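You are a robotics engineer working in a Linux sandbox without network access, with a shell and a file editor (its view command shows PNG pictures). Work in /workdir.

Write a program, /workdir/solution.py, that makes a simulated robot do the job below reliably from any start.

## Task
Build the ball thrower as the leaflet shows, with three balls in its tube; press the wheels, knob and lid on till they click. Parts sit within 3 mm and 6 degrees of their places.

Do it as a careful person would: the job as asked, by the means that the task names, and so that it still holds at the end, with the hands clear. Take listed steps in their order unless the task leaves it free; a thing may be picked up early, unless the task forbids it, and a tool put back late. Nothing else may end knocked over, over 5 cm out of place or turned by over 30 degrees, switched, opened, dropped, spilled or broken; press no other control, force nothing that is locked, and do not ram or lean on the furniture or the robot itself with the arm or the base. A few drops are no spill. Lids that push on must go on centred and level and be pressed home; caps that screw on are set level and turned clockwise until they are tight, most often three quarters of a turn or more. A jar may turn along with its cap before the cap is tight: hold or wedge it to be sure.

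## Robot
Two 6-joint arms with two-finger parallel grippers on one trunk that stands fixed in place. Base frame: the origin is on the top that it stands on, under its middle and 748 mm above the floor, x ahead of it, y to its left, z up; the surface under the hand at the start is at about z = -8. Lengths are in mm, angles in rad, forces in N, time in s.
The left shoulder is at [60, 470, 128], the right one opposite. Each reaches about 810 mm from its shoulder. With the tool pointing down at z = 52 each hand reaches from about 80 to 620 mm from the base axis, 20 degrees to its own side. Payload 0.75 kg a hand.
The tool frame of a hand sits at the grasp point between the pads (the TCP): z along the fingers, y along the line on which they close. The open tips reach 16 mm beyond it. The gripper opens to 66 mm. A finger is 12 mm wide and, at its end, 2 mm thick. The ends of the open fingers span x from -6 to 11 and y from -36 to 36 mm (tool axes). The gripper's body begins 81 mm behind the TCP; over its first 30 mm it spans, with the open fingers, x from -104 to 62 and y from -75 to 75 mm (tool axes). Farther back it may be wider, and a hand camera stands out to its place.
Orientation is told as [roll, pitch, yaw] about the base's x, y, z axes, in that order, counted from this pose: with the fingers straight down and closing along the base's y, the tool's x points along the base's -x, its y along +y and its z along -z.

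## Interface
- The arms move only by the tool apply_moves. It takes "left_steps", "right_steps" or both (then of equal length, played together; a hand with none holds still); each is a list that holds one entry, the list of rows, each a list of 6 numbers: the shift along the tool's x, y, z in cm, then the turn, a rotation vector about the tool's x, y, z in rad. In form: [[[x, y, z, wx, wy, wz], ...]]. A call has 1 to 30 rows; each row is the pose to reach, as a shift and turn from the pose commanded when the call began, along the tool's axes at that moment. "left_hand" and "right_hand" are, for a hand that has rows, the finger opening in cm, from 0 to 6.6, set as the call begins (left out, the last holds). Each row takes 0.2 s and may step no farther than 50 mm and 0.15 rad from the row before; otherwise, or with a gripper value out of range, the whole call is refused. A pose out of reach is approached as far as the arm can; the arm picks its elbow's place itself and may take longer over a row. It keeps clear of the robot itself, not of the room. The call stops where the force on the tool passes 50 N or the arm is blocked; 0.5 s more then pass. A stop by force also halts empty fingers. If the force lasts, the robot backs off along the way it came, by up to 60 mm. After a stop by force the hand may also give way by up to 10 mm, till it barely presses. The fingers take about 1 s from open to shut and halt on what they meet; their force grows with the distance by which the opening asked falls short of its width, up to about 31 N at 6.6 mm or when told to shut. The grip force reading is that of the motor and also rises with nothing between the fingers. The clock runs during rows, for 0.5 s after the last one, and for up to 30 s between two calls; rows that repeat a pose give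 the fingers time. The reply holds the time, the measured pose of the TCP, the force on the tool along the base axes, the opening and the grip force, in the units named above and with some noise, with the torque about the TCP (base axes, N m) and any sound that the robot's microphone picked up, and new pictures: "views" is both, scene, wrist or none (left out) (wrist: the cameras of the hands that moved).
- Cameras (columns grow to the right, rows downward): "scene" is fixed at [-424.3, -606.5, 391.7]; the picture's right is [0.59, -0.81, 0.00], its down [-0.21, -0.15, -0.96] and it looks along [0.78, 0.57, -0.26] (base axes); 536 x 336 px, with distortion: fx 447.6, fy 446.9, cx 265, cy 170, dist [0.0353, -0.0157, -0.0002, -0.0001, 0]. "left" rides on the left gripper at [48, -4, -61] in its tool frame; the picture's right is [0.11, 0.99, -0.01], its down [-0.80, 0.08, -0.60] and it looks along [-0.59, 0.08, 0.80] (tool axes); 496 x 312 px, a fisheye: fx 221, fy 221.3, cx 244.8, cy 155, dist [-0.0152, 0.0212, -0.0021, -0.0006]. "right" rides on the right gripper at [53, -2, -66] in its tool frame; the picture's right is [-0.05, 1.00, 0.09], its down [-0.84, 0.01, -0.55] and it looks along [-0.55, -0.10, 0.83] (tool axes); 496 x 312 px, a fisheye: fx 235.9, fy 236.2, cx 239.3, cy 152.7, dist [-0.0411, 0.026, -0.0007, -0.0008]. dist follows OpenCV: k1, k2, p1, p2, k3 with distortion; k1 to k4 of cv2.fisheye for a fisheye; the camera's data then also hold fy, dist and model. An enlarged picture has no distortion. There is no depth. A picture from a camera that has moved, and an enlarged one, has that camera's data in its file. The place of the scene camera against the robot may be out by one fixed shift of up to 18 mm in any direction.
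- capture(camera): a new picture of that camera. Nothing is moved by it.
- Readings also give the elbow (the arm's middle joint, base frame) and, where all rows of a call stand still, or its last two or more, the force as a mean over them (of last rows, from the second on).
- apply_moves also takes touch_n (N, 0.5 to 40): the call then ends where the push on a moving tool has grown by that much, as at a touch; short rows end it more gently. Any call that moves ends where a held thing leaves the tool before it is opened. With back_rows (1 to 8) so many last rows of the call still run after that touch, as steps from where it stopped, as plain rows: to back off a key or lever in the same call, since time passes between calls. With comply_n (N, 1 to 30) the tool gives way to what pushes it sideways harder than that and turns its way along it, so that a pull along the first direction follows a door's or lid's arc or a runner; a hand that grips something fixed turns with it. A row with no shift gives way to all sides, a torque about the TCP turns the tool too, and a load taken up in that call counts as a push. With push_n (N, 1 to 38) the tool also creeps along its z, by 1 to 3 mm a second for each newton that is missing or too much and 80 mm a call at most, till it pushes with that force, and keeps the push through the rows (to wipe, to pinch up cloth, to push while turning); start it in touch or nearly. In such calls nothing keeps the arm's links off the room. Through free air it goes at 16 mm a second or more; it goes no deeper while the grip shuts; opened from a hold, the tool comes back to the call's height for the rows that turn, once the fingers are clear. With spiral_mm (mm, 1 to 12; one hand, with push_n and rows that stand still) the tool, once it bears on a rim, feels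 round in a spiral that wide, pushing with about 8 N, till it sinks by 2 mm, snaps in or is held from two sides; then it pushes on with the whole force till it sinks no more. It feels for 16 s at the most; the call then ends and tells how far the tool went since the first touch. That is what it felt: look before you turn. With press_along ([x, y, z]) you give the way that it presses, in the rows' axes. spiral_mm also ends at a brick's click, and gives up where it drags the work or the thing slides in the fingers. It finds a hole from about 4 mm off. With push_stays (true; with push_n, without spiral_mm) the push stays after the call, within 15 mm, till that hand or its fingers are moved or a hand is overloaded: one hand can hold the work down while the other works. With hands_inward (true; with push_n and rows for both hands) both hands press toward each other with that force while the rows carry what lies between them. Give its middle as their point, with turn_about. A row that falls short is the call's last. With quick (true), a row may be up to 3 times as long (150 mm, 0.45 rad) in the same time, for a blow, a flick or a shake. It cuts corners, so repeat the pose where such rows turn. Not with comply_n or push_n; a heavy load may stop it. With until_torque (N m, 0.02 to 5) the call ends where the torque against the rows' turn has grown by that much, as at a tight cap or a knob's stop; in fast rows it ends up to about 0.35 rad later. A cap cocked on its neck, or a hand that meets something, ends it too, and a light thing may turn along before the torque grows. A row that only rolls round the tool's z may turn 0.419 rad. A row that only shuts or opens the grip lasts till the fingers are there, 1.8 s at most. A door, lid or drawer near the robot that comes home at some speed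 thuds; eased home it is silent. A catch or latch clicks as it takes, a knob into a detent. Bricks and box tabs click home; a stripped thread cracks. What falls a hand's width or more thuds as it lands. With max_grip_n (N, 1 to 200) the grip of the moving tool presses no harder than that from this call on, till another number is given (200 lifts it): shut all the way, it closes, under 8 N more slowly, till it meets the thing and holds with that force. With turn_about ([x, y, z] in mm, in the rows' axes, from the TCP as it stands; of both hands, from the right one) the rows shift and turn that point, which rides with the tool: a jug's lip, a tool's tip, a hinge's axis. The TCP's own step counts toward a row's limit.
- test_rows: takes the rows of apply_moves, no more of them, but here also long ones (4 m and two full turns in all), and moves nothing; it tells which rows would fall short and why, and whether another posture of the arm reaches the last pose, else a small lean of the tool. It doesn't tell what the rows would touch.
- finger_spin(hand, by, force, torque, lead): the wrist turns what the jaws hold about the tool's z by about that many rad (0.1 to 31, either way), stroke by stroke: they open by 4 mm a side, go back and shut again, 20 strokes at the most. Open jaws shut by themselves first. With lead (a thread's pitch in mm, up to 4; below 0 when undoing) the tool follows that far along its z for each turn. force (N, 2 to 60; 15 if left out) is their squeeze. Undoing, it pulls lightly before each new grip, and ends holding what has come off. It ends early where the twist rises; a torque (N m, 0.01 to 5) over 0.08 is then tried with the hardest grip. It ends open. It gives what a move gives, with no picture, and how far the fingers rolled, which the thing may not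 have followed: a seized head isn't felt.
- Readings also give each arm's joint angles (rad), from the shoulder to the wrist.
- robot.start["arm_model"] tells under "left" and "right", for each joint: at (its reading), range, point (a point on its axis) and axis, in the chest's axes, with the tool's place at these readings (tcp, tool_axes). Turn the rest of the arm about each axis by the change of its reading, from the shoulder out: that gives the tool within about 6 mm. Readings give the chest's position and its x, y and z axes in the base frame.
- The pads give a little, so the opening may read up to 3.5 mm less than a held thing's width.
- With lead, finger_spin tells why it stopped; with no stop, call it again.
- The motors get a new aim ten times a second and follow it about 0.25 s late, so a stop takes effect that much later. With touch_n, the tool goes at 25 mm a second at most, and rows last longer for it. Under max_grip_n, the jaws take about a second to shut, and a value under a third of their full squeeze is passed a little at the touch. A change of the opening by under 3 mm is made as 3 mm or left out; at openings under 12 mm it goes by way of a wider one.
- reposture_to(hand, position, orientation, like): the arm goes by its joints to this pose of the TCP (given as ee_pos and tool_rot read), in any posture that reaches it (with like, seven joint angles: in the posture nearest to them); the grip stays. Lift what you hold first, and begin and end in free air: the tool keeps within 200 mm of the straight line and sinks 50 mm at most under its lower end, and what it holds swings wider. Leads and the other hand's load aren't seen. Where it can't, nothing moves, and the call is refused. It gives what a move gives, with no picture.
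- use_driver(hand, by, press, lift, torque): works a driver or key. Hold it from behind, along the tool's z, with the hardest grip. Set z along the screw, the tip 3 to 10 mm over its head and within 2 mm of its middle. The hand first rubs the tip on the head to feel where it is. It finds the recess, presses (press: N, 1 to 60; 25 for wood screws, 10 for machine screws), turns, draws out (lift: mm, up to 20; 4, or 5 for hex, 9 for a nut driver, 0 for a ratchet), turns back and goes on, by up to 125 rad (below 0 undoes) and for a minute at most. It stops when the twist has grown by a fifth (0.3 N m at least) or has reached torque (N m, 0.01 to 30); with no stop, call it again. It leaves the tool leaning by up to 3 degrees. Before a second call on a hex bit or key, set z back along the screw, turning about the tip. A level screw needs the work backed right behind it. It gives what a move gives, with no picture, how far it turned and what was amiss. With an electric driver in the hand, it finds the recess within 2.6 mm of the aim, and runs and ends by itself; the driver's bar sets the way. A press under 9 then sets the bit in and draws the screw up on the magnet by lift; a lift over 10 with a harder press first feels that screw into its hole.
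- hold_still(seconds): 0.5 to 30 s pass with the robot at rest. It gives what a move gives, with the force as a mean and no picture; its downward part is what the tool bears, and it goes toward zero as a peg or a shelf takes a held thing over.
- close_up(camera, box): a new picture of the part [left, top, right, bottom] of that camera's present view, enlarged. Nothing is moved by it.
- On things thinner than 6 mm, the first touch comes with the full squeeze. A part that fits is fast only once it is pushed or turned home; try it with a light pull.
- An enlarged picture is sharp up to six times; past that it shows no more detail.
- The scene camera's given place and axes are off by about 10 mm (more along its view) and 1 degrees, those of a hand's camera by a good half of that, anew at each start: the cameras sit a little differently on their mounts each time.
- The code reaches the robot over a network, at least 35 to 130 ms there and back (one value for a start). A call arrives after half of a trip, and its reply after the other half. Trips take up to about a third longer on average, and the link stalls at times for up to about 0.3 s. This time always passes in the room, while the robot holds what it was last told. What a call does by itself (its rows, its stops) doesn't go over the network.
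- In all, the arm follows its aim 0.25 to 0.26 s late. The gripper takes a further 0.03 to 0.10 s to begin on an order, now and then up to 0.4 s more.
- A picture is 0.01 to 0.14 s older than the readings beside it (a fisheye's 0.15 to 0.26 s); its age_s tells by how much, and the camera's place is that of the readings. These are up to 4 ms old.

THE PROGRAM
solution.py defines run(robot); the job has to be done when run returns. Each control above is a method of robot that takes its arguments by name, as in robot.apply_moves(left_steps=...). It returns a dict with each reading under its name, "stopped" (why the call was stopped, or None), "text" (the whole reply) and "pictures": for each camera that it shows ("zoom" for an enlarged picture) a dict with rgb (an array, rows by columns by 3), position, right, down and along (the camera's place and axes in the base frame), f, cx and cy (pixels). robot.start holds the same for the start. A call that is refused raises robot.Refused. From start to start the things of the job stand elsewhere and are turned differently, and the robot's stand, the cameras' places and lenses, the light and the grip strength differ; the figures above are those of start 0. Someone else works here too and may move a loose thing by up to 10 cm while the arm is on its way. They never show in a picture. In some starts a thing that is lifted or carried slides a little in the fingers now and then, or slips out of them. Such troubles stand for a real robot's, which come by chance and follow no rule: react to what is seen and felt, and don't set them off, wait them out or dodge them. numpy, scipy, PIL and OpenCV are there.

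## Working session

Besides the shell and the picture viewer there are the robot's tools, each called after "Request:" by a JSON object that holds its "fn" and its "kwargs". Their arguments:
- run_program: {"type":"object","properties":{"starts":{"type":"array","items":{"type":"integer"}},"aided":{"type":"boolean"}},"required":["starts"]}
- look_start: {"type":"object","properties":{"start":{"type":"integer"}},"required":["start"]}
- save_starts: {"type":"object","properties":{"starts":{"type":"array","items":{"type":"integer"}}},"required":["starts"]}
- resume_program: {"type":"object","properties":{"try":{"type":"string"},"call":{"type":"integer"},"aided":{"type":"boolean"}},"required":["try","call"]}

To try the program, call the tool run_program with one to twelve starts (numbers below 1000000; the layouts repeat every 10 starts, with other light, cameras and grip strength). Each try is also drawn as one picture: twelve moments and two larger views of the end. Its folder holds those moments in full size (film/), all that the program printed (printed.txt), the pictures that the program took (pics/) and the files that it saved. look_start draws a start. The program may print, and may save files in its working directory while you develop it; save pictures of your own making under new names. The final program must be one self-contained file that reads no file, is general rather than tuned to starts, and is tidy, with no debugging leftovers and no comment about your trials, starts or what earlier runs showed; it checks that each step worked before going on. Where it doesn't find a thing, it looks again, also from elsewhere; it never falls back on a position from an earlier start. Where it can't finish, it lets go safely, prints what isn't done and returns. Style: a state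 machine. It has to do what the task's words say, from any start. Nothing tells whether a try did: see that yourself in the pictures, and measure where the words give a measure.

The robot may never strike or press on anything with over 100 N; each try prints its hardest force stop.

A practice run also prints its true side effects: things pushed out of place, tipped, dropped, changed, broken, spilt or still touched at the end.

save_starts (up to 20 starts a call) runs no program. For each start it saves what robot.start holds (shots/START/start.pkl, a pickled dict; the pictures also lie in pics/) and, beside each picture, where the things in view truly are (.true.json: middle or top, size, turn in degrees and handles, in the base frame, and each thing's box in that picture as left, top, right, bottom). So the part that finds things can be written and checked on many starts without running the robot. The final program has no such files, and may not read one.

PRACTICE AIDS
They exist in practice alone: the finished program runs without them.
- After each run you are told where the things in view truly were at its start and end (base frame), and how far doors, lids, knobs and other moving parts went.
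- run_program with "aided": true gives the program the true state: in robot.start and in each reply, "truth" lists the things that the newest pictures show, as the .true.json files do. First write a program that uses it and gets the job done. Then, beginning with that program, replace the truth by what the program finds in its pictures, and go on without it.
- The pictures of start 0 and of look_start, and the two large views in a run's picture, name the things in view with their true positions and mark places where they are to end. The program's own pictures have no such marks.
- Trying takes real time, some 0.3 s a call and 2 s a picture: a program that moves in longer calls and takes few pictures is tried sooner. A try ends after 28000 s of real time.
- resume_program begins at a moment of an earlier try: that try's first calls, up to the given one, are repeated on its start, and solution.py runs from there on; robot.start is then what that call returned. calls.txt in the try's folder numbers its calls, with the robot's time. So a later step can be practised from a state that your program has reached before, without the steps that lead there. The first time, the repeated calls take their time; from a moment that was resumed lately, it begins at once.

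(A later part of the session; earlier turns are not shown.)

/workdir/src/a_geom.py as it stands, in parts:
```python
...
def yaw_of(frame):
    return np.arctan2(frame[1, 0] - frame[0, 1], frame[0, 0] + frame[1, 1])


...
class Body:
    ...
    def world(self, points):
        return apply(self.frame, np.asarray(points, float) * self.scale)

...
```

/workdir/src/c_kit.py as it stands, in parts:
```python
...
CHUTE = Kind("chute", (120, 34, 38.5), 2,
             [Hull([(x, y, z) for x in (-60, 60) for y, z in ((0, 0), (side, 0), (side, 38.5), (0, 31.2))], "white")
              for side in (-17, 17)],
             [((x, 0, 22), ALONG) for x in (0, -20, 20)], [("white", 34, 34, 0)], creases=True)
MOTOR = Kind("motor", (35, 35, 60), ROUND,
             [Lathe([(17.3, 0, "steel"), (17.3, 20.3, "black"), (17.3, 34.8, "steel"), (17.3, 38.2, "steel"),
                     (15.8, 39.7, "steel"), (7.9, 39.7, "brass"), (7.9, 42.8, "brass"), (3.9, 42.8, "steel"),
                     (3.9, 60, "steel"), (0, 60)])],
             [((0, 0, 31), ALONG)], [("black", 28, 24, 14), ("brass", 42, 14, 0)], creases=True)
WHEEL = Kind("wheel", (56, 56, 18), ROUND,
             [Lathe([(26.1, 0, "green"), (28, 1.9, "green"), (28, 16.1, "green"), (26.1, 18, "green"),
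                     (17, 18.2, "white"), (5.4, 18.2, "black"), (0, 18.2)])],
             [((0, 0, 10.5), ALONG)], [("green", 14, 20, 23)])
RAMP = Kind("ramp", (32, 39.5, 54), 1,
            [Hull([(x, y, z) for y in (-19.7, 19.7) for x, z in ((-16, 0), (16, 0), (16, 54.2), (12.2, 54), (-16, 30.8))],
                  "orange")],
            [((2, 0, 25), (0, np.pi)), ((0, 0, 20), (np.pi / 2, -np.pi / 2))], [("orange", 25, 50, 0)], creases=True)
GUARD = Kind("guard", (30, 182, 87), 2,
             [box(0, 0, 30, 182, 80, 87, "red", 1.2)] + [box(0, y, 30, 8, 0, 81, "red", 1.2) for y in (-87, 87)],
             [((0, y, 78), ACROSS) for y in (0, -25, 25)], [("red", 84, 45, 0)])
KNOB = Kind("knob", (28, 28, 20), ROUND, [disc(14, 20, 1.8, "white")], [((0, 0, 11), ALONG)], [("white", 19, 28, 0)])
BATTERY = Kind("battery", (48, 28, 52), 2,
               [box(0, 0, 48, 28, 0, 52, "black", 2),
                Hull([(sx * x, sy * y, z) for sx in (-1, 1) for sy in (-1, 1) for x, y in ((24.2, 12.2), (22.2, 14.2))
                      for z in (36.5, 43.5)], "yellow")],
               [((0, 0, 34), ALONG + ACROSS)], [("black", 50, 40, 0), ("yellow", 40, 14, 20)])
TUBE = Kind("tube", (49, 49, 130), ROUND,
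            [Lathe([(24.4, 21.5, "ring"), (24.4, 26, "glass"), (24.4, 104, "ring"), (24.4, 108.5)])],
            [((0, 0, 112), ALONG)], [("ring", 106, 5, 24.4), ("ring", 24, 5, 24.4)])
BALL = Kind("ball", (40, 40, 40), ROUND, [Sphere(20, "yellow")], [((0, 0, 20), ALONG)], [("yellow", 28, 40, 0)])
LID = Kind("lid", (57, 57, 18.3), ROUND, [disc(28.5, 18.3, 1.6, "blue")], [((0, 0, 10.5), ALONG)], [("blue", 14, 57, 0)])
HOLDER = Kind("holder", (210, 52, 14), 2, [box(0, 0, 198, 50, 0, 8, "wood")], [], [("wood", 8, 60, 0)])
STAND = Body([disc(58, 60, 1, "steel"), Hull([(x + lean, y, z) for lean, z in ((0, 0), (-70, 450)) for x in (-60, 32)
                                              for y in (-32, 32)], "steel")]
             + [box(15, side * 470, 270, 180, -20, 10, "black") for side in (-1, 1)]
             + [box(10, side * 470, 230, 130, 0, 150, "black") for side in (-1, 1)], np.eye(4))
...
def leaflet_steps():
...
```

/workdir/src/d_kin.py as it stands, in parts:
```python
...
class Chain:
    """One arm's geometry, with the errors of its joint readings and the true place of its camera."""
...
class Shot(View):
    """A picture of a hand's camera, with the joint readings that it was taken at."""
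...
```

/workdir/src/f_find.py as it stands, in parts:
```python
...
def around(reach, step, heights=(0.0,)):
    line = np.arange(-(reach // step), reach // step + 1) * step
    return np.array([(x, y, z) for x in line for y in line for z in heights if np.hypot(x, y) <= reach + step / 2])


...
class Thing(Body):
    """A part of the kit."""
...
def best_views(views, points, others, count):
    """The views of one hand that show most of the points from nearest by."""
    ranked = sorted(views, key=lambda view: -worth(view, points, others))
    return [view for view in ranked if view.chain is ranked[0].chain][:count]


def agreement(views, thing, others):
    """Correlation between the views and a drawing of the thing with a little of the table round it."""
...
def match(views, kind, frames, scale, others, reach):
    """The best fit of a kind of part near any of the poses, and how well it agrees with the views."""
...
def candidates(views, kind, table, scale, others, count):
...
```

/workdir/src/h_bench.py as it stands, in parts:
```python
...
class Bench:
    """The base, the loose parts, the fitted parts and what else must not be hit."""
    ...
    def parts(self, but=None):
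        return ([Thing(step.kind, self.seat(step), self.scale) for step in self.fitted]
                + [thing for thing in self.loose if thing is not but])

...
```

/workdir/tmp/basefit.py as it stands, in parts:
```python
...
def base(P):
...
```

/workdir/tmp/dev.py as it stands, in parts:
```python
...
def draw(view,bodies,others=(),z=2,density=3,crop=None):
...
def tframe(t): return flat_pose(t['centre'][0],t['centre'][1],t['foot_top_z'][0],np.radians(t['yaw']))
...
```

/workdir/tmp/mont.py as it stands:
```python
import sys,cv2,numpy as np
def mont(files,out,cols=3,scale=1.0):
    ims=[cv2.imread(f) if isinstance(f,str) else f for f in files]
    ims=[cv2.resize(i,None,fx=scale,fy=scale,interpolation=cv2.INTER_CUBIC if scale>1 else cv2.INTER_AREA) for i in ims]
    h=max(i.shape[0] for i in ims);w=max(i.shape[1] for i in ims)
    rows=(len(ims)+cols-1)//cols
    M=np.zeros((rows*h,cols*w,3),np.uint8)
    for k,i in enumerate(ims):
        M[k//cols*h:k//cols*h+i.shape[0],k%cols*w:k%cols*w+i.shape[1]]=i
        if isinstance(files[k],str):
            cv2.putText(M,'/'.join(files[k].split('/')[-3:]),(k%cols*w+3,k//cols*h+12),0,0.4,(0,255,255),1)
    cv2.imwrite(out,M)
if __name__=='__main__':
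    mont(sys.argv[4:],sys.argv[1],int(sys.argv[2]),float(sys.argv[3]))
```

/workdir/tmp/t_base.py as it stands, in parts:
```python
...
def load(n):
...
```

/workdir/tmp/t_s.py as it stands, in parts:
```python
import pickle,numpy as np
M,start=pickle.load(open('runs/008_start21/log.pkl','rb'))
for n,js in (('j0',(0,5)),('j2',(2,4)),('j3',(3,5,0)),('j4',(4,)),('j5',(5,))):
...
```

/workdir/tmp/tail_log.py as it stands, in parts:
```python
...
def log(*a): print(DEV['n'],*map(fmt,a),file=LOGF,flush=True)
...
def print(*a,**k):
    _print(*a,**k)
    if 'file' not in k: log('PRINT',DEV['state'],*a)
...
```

```bash
cd /workdir && cat >> tmp/dev.py <<'E'
KINDS={k.name:k for k in(CHUTE,MOTOR,WHEEL,RAMP,GUARD,KNOB,BATTERY,TUBE,BALL,LID,HOLDER)}
def kind_of(name):
    return BATTERY if 'battery' in name else KINDS.get(name.split()[-1])
class Run:
    def __init__(s,name):
        s.dir=glob.glob(f'/workdir/runs/{name}')[0];s.S,s.start=pickle.load(open(s.dir+'/log.pkl','rb'))
        s.chains={h:Chain(s.start,h) for h in('left','right')}
        for d in s.S: s.chains[d['hand']].offsets,s.chains[d['hand']].mount=d['offsets'],d['mount']
    def shot(s,d):
        v=Shot({**d['pic'],'rgb':cv2.imread(f"{s.dir}/pics/{d['n']:03d}_{d['hand']}.png")[:,:,::-1]},s.chains[d['hand']],d['read'],d['opening']);v.n=d['n'];return v
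    def bench(s,d):
        b=Bench(list(s.chains.values()));b.base.frame,b.base.scale=d['base'],d['scale'];b.fitted=leaflet_steps()[:d['done']];th=None
        for n,f,me in d['loose']:
            b.loose.append(Thing(KINDS[n],f,b.scale));th=b.loose[-1] if me else th
        return b,th
    def survey(s,rnd=0):
        D=[d for d in s.S if d['state']=='survey' and d['round']==rnd];nxt=s.S[min([d is D[-1] for d in s.S].index(True)+1,len(s.S)-1)]
        T={(t['name'],tuple(t['centre'])):t for d in D for t in d['truth'] or []}
        return [s.shot(d) for d in D],s.bench(nxt)[0],list(T.values())
E
cat > tmp/t1.py <<'E'
from dev import *
ims=[]
for name,k in(('012_start21',HOLDER),('012_start20',HOLDER),('012_start23',BATTERY)):
    R=Run(name);shots,b,T=R.survey();t=[t for t in T if kind_of(t['name']) is k][0];print(name,t['centre'],t['yaw'],t['size'])
    b.loose=[x for x in b.loose if x.kind in(WHEEL,BALL,GUARD,RAMP,LID)];oth=[b.block,STAND]+b.parts()
    for sc,th in candidates(shots,k,b.table,b.scale,oth,4): print('  %.2f'%sc,th.middle,np.degrees(yaw_of(th.frame)).round())
    th=Thing(k,tframe(t),b.scale);near=best_views(shots,th.world(around(30,10,(0,20))),oth,4);sc,th=match(near,k,[th.frame],b.scale,oth,8);print('  true %.2f'%sc,th.middle,[round(agreement([v],th,oth),2) for v in near])
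    ims+=[draw(v,[th],oth,crop=300) for v in near]
cv2.imwrite('/workdir/tmp/m.png',np.vstack([np.hstack(ims[i:i+4]) for i in range(0,len(ims),4)]))
E
cd tmp && python3 t1.py
```

```text
[ WARN:0@0.377] global loadsave.cpp:275 findDecoder imread_('/workdir/runs/012_start21/pics/010_left.png'): can't open/read file: check file path/integrity
Traceback (most recent call last):
  File "/workdir/tmp/t1.py", line 4, in <module>
    R=Run(name);shots,b,T=R.survey();t=[t for t in T if kind_of(t['name']) is k][0];print(name,t['centre'],t['yaw'],t['size'])
                          ~~~~~~~~^^
  File "/workdir/tmp/dev.py", line 81, in survey
    return [s.shot(d) for d in D],s.bench(nxt)[0],list(T.values())
            ~~~~~~^^^
  File "/workdir/tmp/dev.py", line 72, in shot
    v=Shot({**d['pic'],'rgb':cv2.imread(f"{s.dir}/pics/{d['n']:03d}_{d['hand']}.png")[:,:,::-1]},s.chains[d['hand']],d['read'],d['opening']);v.n=d['n'];return v
                             ~~~~~~~~~~~~~~~~~~~~~~~~~~~~~~~~~~~~~~~~~~~~~~~~~~~~~~~~^^^^^^^^^^
TypeError: 'NoneType' object is not subscriptable
```

View /workdir/tmp/m.png

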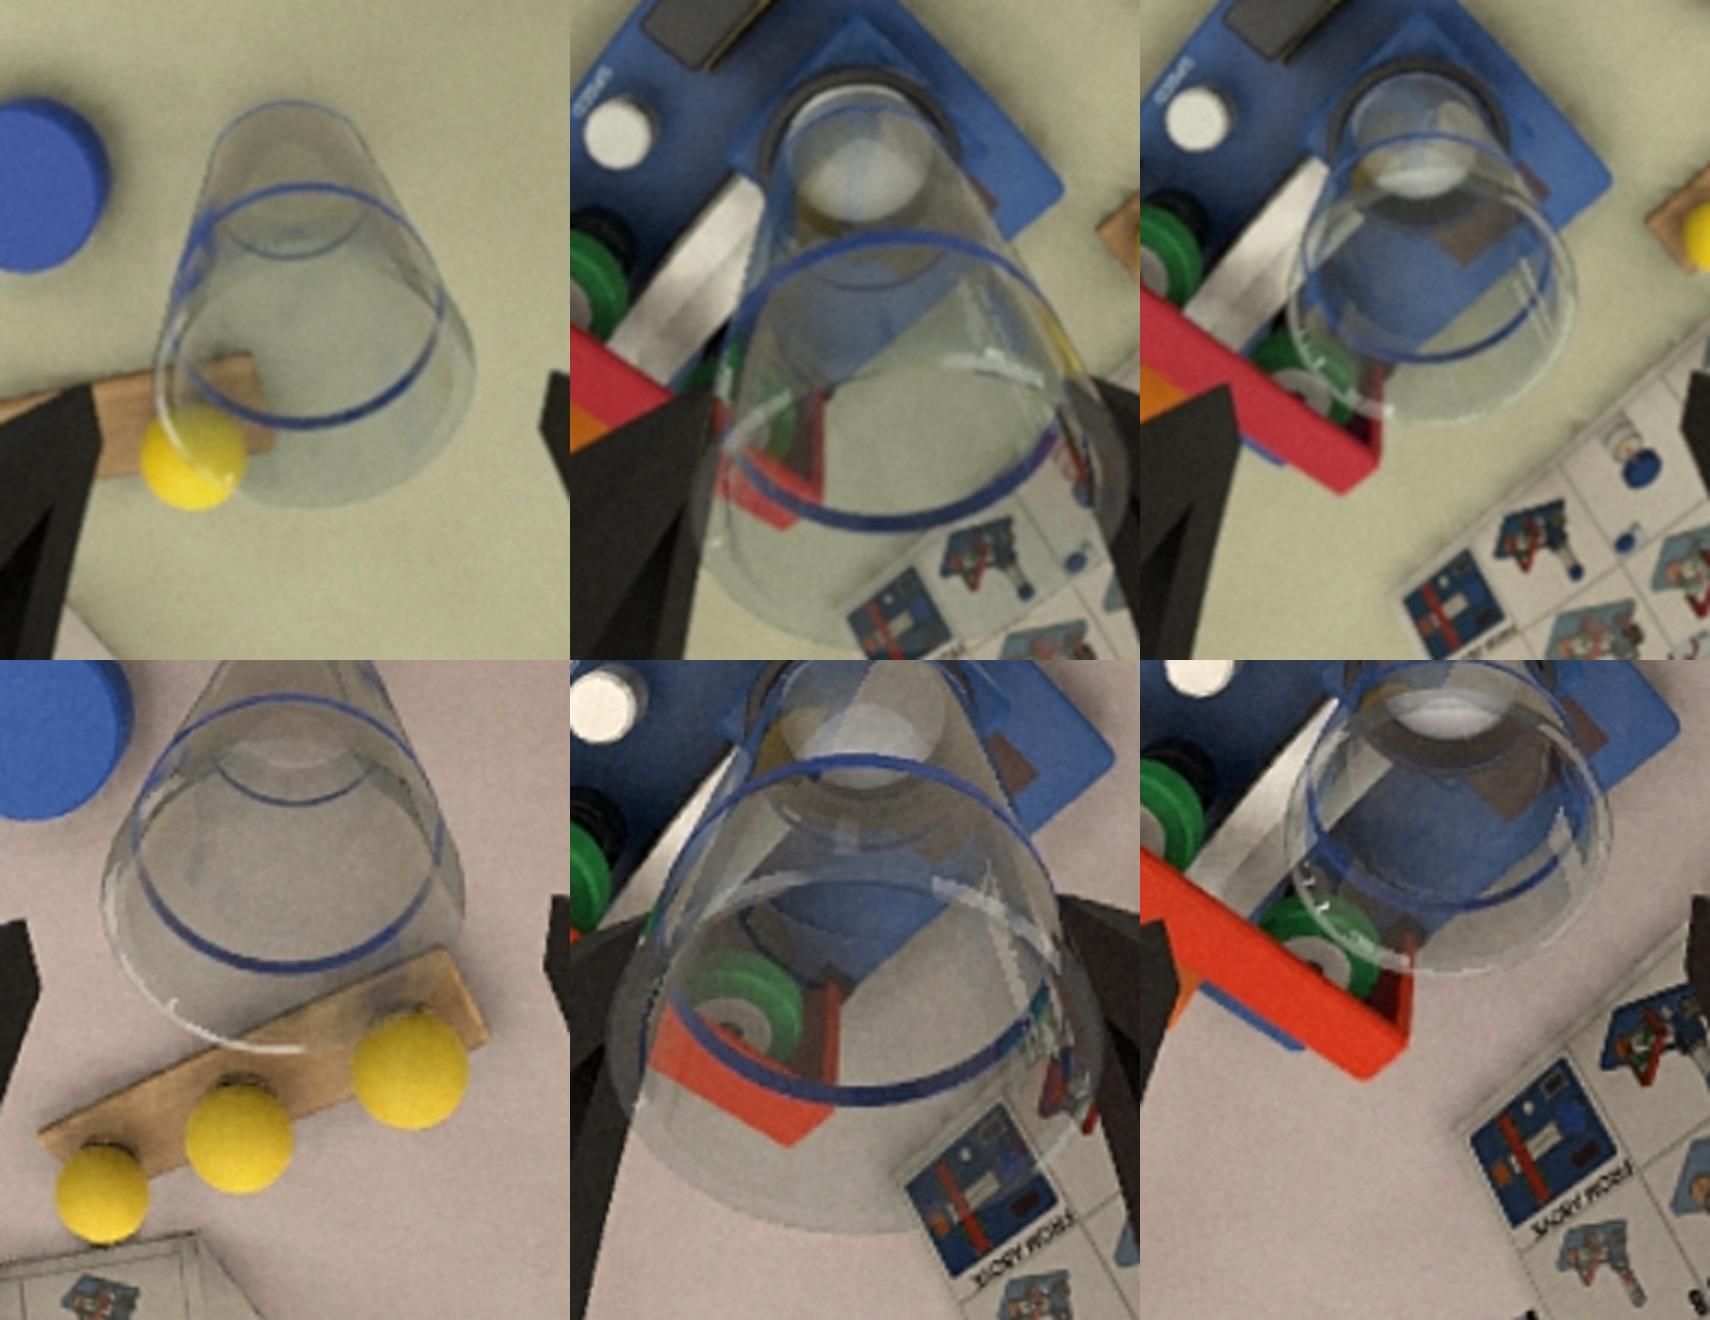

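```bash
cd /workdir && ls runs/012_start21/pics/*.png | xargs -n1 basename | tr '\n' ' ' | cut -c1-400; echo; ls runs/012_start21/pics/*.png | wc -l; grep -c capture runs/012_start21/calls.txt; grep capture runs/012_start21/calls.txt | head -4
```

```text
000_left.png 000_right.png 000_scene.png 009_left.png 012_left.png 016_left.png 020_left.png 023_left.png 027_left.png 032_left.png 037_left.png 041_left.png 046_left.png 050_right.png 053_right.png 057_right.png 061_right.png 064_right.png 068_right.png 073_right.png 078_right.png 082_right.png 087_right.png 095_left.png 098_left.png 120_left.png 123_left.png 126_left.png 160_left.png 168_left.pn

119
116
7 14.1 s capture
10 16.5 s capture
13 20.5 s capture
16 25.1 s capture
```

```bash
cd /workdir && ls && wc -l src/*.py && cat build.sh
```

```text
build.sh
old
pics
runs
shots
solution.py
src
start0
tmp
  268 src/a_geom.py
  175 src/b_vision.py
  125 src/c_kit.py
  157 src/d_kin.py
  116 src/e_arm.py
  184 src/f_find.py
  100 src/g_plan.py
   90 src/h_bench.py
  254 src/i_job.py
 1469 total
#!/bin/sh
# usage: build.sh [tail files]   -> solution.py
cd /workdir && cat src/[a-y]_*.py "$@" > solution.py && python3 -c "import ast;ast.parse(open('solution.py').read())" && wc -l solution.py
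```

```bash
cd /workdir && cat src/a_geom.py src/b_vision.py
```

```text
"""Builds the ball thrower of the leaflet with two arms, guided by the hand cameras."""
import functools
import itertools

import cv2
import numpy as np
from scipy.optimize import least_squares
from scipy.spatial import ConvexHull

# ---------------------------------------------------------------- poses (4 x 4, mm and rad)

UP = np.array([0.0, 0.0, 1.0])


def turn(vector):
    return cv2.Rodrigues(np.asarray(vector, float))[0]


def turn_vector(rotation):
    axis = 0.5 * (rotation - rotation.T)[[2, 0, 1], [1, 2, 0]]
    if np.trace(rotation) > 2.9999:
        return axis
    return cv2.Rodrigues(np.ascontiguousarray(rotation))[0].ravel()


def pose(position=(0, 0, 0), vector=(0, 0, 0)):
    result = np.eye(4)
    result[:3, :3] = turn(vector)
    result[:3, 3] = position
    return result


def flat_pose(x, y, z, yaw=0.0):
    return pose((x, y, z), (0, 0, yaw))


def inverse(frame):
    result = np.eye(4)
    result[:3, :3] = frame[:3, :3].T
    result[:3, 3] = -frame[:3, :3].T @ frame[:3, 3]
    return result


def apply(frame, points):
    return np.asarray(points, float) @ frame[:3, :3].T + frame[:3, 3]


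def nudged(frame, step):
    """The frame shifted by step[:3] and turned about its own origin by step[3:], in its parent's axes."""
    result = np.eye(4)
    result[:3, :3] = turn(step[3:]) @ frame[:3, :3]
    result[:3, 3] = frame[:3, 3] + step[:3]
    return result


def gap(goal, frame):
    """The step that nudges the frame onto the goal."""
    return np.r_[goal[:3, 3] - frame[:3, 3], turn_vector(goal[:3, :3] @ frame[:3, :3].T)]


def shifted(frame, shift):
    return nudged(frame, np.r_[shift, 0, 0, 0])


def raised(frame, height):
    return shifted(frame, UP * height)


def yaw_of(frame):
    return np.arctan2(frame[1, 0] - frame[0, 1], frame[0, 0] + frame[1, 1])


def tilt_of(frame):
    return np.arccos(np.clip(frame[2, 2], -1, 1))


def wrap(angle, period=2 * np.pi):
    return (angle + period / 2) % period - period / 2


def norm(vectors):
    return np.linalg.norm(vectors, axis=-1)


def unit(vectors):
    return vectors / np.maximum(norm(vectors)[..., None], 1e-9)


# ---------------------------------------------------------------- solids

COLOURS = {
    "table": (150, 146, 135), "blue": (53, 94, 158), "black": (52, 52, 51), "white": (205, 204, 198),
    "green": (48, 124, 58), "red": (187, 60, 50), "orange": (195, 102, 33), "yellow": (205, 182, 44),
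    "brown": (95, 58, 45), "steel": (115, 110, 101), "brass": (125, 98, 50), "finger": (40, 40, 38),
    "glass": (135, 135, 128), "ring": (70, 90, 125), "wood": (175, 138, 90), "mirror": (150, 135, 120),
}
PAINT = {name: index for index, name in enumerate(COLOURS)}
PALETTE = np.array(list(COLOURS.values()), float)
FAR = 1e5


class Hull:
    """A convex solid, given by its corners."""

    def __init__(self, corners, paint):
        self.corners = np.array(corners, float)
        self.paint = PAINT[paint]
        facets = ConvexHull(self.corners).equations
        same = np.abs(facets[:, None] - facets[None]).max(2) < 1e-5
        self.planes = facets[np.unique(same.argmax(1))]
        on = np.abs(self.corners @ self.planes[:, :3].T + self.planes[:, 3]) < 1e-4
        self.lines = np.argwhere(np.triu(on.astype(int) @ on.T, 1) >= 2)

    def cast(self, eye, rays):
        slope = self.planes[:, :3] @ rays.T
        slope[slope == 0] = 1e-12
        reach = -(self.planes[:, :3] @ eye + self.planes[:, 3])[:, None] / slope
        enter = np.where(slope < 0, reach, -FAR)
        face, depth = enter.argmax(0), enter.max(0)
        hit = (depth < np.where(slope > 0, reach, FAR).min(0)) & (depth > 0)
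        return np.where(hit, depth, FAR), np.full(len(rays), self.paint), self.planes[face, :3]

    def edges(self, eye, spacing):
        start, end = self.corners[self.lines[:, 0]], self.corners[self.lines[:, 1]]
        counts = np.floor(norm(end - start) / spacing + 0.3).astype(int)
        line = np.repeat(np.arange(len(counts)), counts)
        share = (np.arange(len(line)) - (np.cumsum(counts) - counts)[line] + 0.5) / counts[line]
        return start[line] + (end - start)[line] * share[:, None], unit(end - start)[line]

    def distance(self, points):
        return (points @ self.planes[:, :3].T + self.planes[:, 3]).max(-1)


class Lathe:
    """A solid of revolution about an upright axis; the profile runs (radius, height, paint of the next band)."""

    def __init__(self, profile, x=0.0, y=0.0):
        self.origin = np.array([x, y, 0.0])
        self.rings = np.array([point[:2] for point in profile], float)
        self.paints = [PAINT[point[2]] for point in profile[:-1]]

    def cast(self, eye, rays):
        eye = eye - self.origin
        depth, paint = np.full(len(rays), FAR), np.zeros(len(rays), int)
        lean = np.zeros((len(rays), 2))
        down = np.where(rays[:, 2] == 0, 1e-12, rays[:, 2])
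        flat, mixed, off = (rays[:, :2] ** 2).sum(1), rays[:, :2] @ eye[:2], eye[:2] @ eye[:2]
        for (r0, z0), (r1, z1), band in zip(self.rings, self.rings[1:], self.paints):
            if band == PAINT["glass"]:
                continue
            if z0 == z1:
                reach = (z0 - eye[2]) / down
                square = off + reach * (2 * mixed + reach * flat)
                found = [(reach, (square - r0 ** 2) * (square - r1 ** 2) <= 0)]
            else:
                flare = (r1 - r0) / (z1 - z0)
                radius = r0 + flare * (eye[2] - z0)
                a, b = flat - (flare * down) ** 2 + 1e-12, mixed - radius * flare * down
                square = b * b - a * (off - radius ** 2)
                found = []
                for sign in (-1, 1):
                    reach = (-b + sign * np.sqrt(np.abs(square))) / a
                    height = eye[2] + reach * down
                    found.append((reach, (square > 0) & ((height - z0) * (height - z1) <= 0)))
            for reach, valid in found:
                nearer = valid & (reach > 0) & (reach < depth)
                depth[nearer], paint[nearer], lean[nearer] = reach[nearer], band, (z1 - z0, r0 - r1)
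        outward = unit(eye[:2] + rays[:, :2] * depth[:, None])
        return depth, paint, unit(np.c_[outward * lean[:, :1], lean[:, 1]])

    def edges(self, eye, spacing):
        eye = eye - self.origin
        points, ways = [], []
        for radius, height in self.rings[self.rings[:, 0] > 0]:
            count = max(16, int(2 * np.pi * radius / spacing))
            angle = np.arange(count) * 2 * np.pi / count
            points.append(np.c_[radius * np.cos(angle), radius * np.sin(angle), np.full(count, height)])
            ways.append(np.c_[-np.sin(angle), np.cos(angle), np.zeros(count)])
        for (r0, z0), (r1, z1) in zip(self.rings, self.rings[1:]):
            count = int((z1 - z0) / spacing + 0.3)
            if r0 == r1 and count > 0 and norm(eye[:2]) > r0:
                for sign in (-1, 1):
                    angle = np.arctan2(eye[1], eye[0]) + sign * np.arccos(r0 / norm(eye[:2]))
                    heights = z0 + (z1 - z0) * (np.arange(count) + 0.5) / count
                    points.append(np.outer(heights, UP) + (r0 * np.cos(angle), r0 * np.sin(angle), 0))
                    ways.append(np.tile(UP, (count, 1)))
        return np.vstack(points) + self.origin, np.vstack(ways)

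    def distance(self, points):
        local = points - self.origin
        radius, height = norm(local[..., :2]), local[..., 2]
        return np.min([np.maximum(radius - max(r0, r1), np.maximum(z0 - height, height - z1))
                       for (r0, z0), (r1, z1) in zip(self.rings, self.rings[1:]) if z1 > z0], axis=0)


class Sphere:
    """A ball that rests on the origin."""

    def __init__(self, radius, paint):
        self.radius, self.middle, self.paint = radius, UP * radius, PAINT[paint]

    def cast(self, eye, rays):
        along = rays @ (self.middle - eye)
        square = along ** 2 - norm(self.middle - eye) ** 2 + self.radius ** 2
        depth = np.where((square > 0) & (along > 0), along - np.sqrt(np.abs(square)), FAR)
        return depth, np.full(len(rays), self.paint), unit(eye + rays * depth[:, None] - self.middle)

    def edges(self, eye, spacing):
        axis, share = unit(eye - self.middle), min(self.radius / norm(eye - self.middle), 0.99)
        first = unit(np.cross(axis, (0.6, 0.8, 0.01)))
        angle = np.arange(0, 2 * np.pi, spacing / self.radius)[:, None]
        outward = first * np.cos(angle) + np.cross(axis, first) * np.sin(angle)
        rim = self.middle + self.radius * (axis * share + outward * np.sqrt(1 - share ** 2))
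        return rim, np.cross(axis, outward)

    def distance(self, points):
        return norm(points - self.middle) - self.radius


def box(x, y, length, width, bottom, top, paint, bevel=0.0):
    half = np.array([length, width, top - bottom]) / 2
    insets = half - bevel * (1 - np.eye(3)) if bevel else [half]
    signs = itertools.product((-1, 1), repeat=3)
    return Hull([np.multiply(sign, inset) + (x, y, (top + bottom) / 2) for sign in signs for inset in insets], paint)


def fence(x, y, length, width, bottom, top, wall):
    """Four black walls round an opening of the given length and width."""
    return ([box(x + side * (length + wall) / 2, y, wall, width, bottom, top, "black") for side in (-1, 1)]
            + [box(x, y + side * (width + wall) / 2, length + 2 * wall, wall, bottom, top, "black") for side in (-1, 1)])


def collar(x, y, radius, bottom, top, wall):
    return Lathe([(radius + wall, bottom, "black"), (radius + wall, top, "black"), (radius, top, "black"),
                  (radius, bottom)], x, y)


class Body:
    """Solids at a pose and scale."""

    def __init__(self, solids, frame=None, scale=1.0, creases=False):
        self.solids, self.frame, self.scale, self.creases = solids, frame, scale, bool(creases)

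    def local(self, points):
        return apply(inverse(self.frame), points) / self.scale

    def world(self, points):
        return apply(self.frame, np.asarray(points, float) * self.scale)

    def distance(self, points):
        local = self.local(points)
        return np.min([solid.distance(local) for solid in self.solids], axis=0) * self.scale


def cast(bodies, eye, rays):
    """Depth, paint, surface normal and body number of what each unit ray meets first."""
    depth, paint = np.full(len(rays), FAR / 2), np.zeros(len(rays), int)
    normal, owner = np.tile(UP, (len(rays), 1)), np.full(len(rays), -1)
    for number, body in enumerate(bodies):
        local_eye, local_rays = body.local(eye), rays @ body.frame[:3, :3]
        for solid in body.solids:
            reach, paints, normals = solid.cast(local_eye, local_rays)
            nearer = reach * body.scale < depth
            depth[nearer], paint[nearer], owner[nearer] = reach[nearer] * body.scale, paints[nearer], number
            normal[nearer] = normals[nearer] @ body.frame[:3, :3].T
    return depth, paint, normal, owner


# ---------------------------------------------------------------- pictures and edge fitting

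def tone(rgb):
    """Colour on a log scale, with brightness counting less than hue."""
    level = np.log(rgb + 14)
    return level - 0.6 * level.mean(-1, keepdims=True)


TONES = tone(PALETTE)


def sample(image, pixels):
    grid = pixels.reshape(-1, pixels.shape[-2], 2).astype(np.float32)
    found = cv2.remap(image, grid, None, cv2.INTER_LINEAR, borderMode=cv2.BORDER_REPLICATE)
    return found.reshape(pixels.shape[:-1] + image.shape[2:])


class View:
    """A picture with its lens and the pose of its camera."""

    def __init__(self, picture, frame=None):
        self.rgb = np.asarray(picture["rgb"], np.float32)
        self.smooth = cv2.GaussianBlur(self.rgb, (0, 0), 0.7)
        self.focal = np.array([picture["f"], picture.get("fy", picture["f"])], float)
        self.fisheye = np.asarray(picture["dist"], float) if picture.get("model") == "fisheye" else None
        self.centre = np.array([picture["cx"], picture["cy"]], float) - (0.0 if self.fisheye is None else 0.5)
        self.size = np.array(self.rgb.shape[1::-1])
        self.told = np.eye(4)
        left, _, right = np.linalg.svd(np.array([picture["right"], picture["down"], picture["along"]], float).T)
        self.told[:3, :3], self.told[:3, 3] = left @ right, picture["position"]
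        self.frame = self.told if frame is None else frame
        self.fingers = []

    @property
    def eye(self):
        return self.frame[:3, 3]

    def bent(self, angle):
        return angle * (1 + sum(k * angle ** (2 * n + 2) for n, k in enumerate(self.fisheye)))

    def project(self, points):
        local = apply(inverse(self.frame), points)
        if self.fisheye is None:
            return local[..., :2] / np.maximum(local[..., 2:], 1e-3) * self.focal + self.centre
        angle = np.minimum(np.arctan2(norm(local[..., :2]), local[..., 2]), 1.6)
        return unit(local[..., :2]) * self.bent(angle)[..., None] * self.focal + self.centre

    def rays(self, pixels):
        flat = (np.asarray(pixels, float) - self.centre) / self.focal
        if self.fisheye is None:
            angle = np.arctan(norm(flat))
        else:
            angle = norm(flat)
            for _ in range(6):
                angle = angle - (self.bent(angle) - norm(flat))
        local = np.concatenate([unit(flat) * np.sin(angle)[..., None], np.cos(angle)[..., None]], -1)
        return local @ self.frame[:3, :3].T

    def shows(self, pixels, margin=3.0):
        inside = ((pixels > margin) & (pixels < self.size - 1 - margin)).all(-1)
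        if self.fisheye is None:
            return inside
        return inside & (norm(pixels - self.centre) < 0.485 * self.size[0] - margin)

    def colours(self, pixels):
        return sample(self.smooth, pixels)

    def tones(self):
        """The picture's tones, balanced so that its commonest pale colour is the table's."""
        colours = self.smooth[::4, ::4].reshape(-1, 3)
        pale = colours[colours.min(1) >= 0.6 * np.percentile(colours.min(1), 95)]
        return tone(self.smooth * COLOURS["table"] / np.maximum(np.median(pale, 0), 1)).astype(np.float32)

    def likeness(self, paint):
        return np.clip(1 - norm(self.tones - TONES[paint]) / norm(TONES[paint] - TONES[0]), 0, 1).astype(np.float32)


class Outline:
    """Points on the edges of a body that a view should show, with the change of colour expected across each."""

    def __init__(self, view, body, others=(), density=5.0):
        self.view = view
        eye = view.eye
        spacing = density * max(norm(eye - body.frame[:3, 3]), 60) / view.focal[0] / body.scale
        edges = [solid.edges(body.local(eye), spacing) for solid in body.solids]
        local, ways = (np.vstack(column) for column in zip(*edges))
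        points = body.world(local)
        pixels = view.project(points)
        index = np.flatnonzero(view.shows(pixels))
        points, pixels, ways = points[index], pixels[index], ways[index] @ body.frame[:3, :3].T
        aside = np.cross(ways, unit(points - eye))
        end_on = norm(aside) < 0.2
        aside = unit(aside) * 0.02
        rays = unit(np.r_[points + aside, points - aside] - eye)
        depth, paint, normal, owner = (np.array(np.split(found, 2)) for found in cast([body, *others, *view.fingers], eye, rays))
        seen = (depth.min(0) > norm(points - eye) - 1.5) & (owner == 0).any(0) & ~end_on
        seen &= np.abs(depth - norm(points - eye)).min(0) < 1.5
        change = PALETTE[paint[0]] - PALETTE[paint[1]]
        faint = norm(change) < 40
        crease = ((normal[0] * normal[1]).sum(1) < 0.8) | (np.abs(depth[0] - depth[1]) > 4)
        shaded = ((paint == PAINT["white"]) & (normal[..., 2] < 0.5)).any(0) & (paint == PAINT["table"]).any(0)
        shiny = np.isin(paint, (PAINT["steel"], PAINT["mirror"])).any(0) & (paint != PAINT["black"]).all(0)
        seen &= ~faint | (crease & body.creases)
        along = unit(view.project(points + ways * 0.1) - pixels)
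        across = along[:, ::-1] * (1, -1)
        across *= np.sign(((view.project(points + aside) - pixels) * across).sum(1))[:, None]
        self.index, self.local, self.across = index[seen], local[index[seen]], across[seen]
        self.change, self.either = unit(change[seen]), (faint | shaded | shiny)[seen]
        self.paint = paint[:, seen]

    def search(self, pixels, span):
        """Shift across each point to the picture's edge, and that edge's strength."""
        if not len(pixels):
            return np.zeros(0), np.zeros(0)
        steps = np.arange(-span - 2, span + 3.0)
        line = pixels[:, None] + self.across[:, None] * steps[:, None]
        along = (self.across[:, ::-1] * (1, -1))[:, None]
        profile = sum(self.view.colours(line + along * side) for side in (-1.3, 0, 1.3)) / 3
        slope = (profile[:, 2:] - profile[:, :-2]) / 2
        response = np.where(self.either[:, None], norm(slope), np.einsum("nsc,nc->ns", slope, self.change))
        before, here, after = response[:, :-2], response[:, 1:-1], response[:, 2:]
        peaks = np.where((here >= before) & (here > after) & self.view.shows(line[:, 2:-2], 1.0), here, 0)
        best = (np.sqrt(np.maximum(peaks, 0)) / (1 + (steps[2:-2] / span) ** 2)).argmax(1)
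        row = np.arange(len(pixels))
        a, b, c = before[row, best], here[row, best], after[row, best]
        shift = steps[2:-2][best] + np.clip(0.5 * (a - c) / np.minimum(a - 2 * b + c, -1e-6), -0.5, 0.5)
        return shift, np.maximum(peaks[row, best], 0)


def stiffness(shift, angle):
    """Information matrix of a pose that is known to these tolerances."""
    return np.diag(1 / np.r_[np.broadcast_to(shift, 3), np.broadcast_to(angle, 3)] ** 2)


class Fit:
    """Moves a body so that its edges lie on those of the pictures, held to its first pose by a prior."""

    def __init__(self, views, body, prior, others=(), spans=(10, 5, 3, 2), density=5.0, anchor=None):
        anchor = body.frame if anchor is None else anchor
        self.information, self.share, self.count, self.scatter = np.zeros((6, 6)), 0.0, 0, 9.0
        for span in spans:
            outlines = [Outline(view, body, others, density) for view in views]
            if sum(len(outline.local) for outline in outlines) < 8:
                break
            for _ in range(2):
                self.improve(outlines, body, prior, anchor, span)
        self.frame = body.frame

    def improve(self, outlines, body, prior, anchor, span):
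        rows, shifts, strengths = [], [], []
        for outline in outlines:
            points = body.world(outline.local)
            pixels = outline.view.project(points)
            moved = outline.view.project(points[:, None] + 0.01 * np.eye(3)) - pixels[:, None]
            slope = np.einsum("nkc,nc->nk", moved, outline.across) / 0.01
            rows.append(np.c_[slope, np.cross(points - body.frame[:3, 3], slope)])
            shift, strength = outline.search(pixels, span)
            shifts.append(shift)
            strengths.append(strength)
        rows, shifts, strengths = np.vstack(rows), np.concatenate(shifts), np.concatenate(strengths)
        trust = np.clip((strengths - 1.0) / 6.0, 0, 1)
        crowding = 1 / (1 + len(rows) / 150)
        step, width = np.zeros(6), max(0.7, 0.35 * span)
        for tolerance in (2 * width, width, width, width):
            weight = trust * crowding / (1 + ((shifts - rows @ step) / tolerance) ** 2) ** 2 / (0.7 * width) ** 2
            self.information = rows.T @ (rows * weight[:, None])
            step = np.linalg.solve(self.information + prior, rows.T @ (weight * shifts) + prior @ gap(anchor, body.frame))
        body.frame = nudged(body.frame, step)
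        miss = np.abs(shifts - rows @ step)
        good = (miss < 1.2) & (strengths > 2.0)
        self.share, self.count = good.mean(), int(good.sum())
        self.scatter = np.sqrt(np.mean(miss[good] ** 2)) if good.any() else 9.0
```

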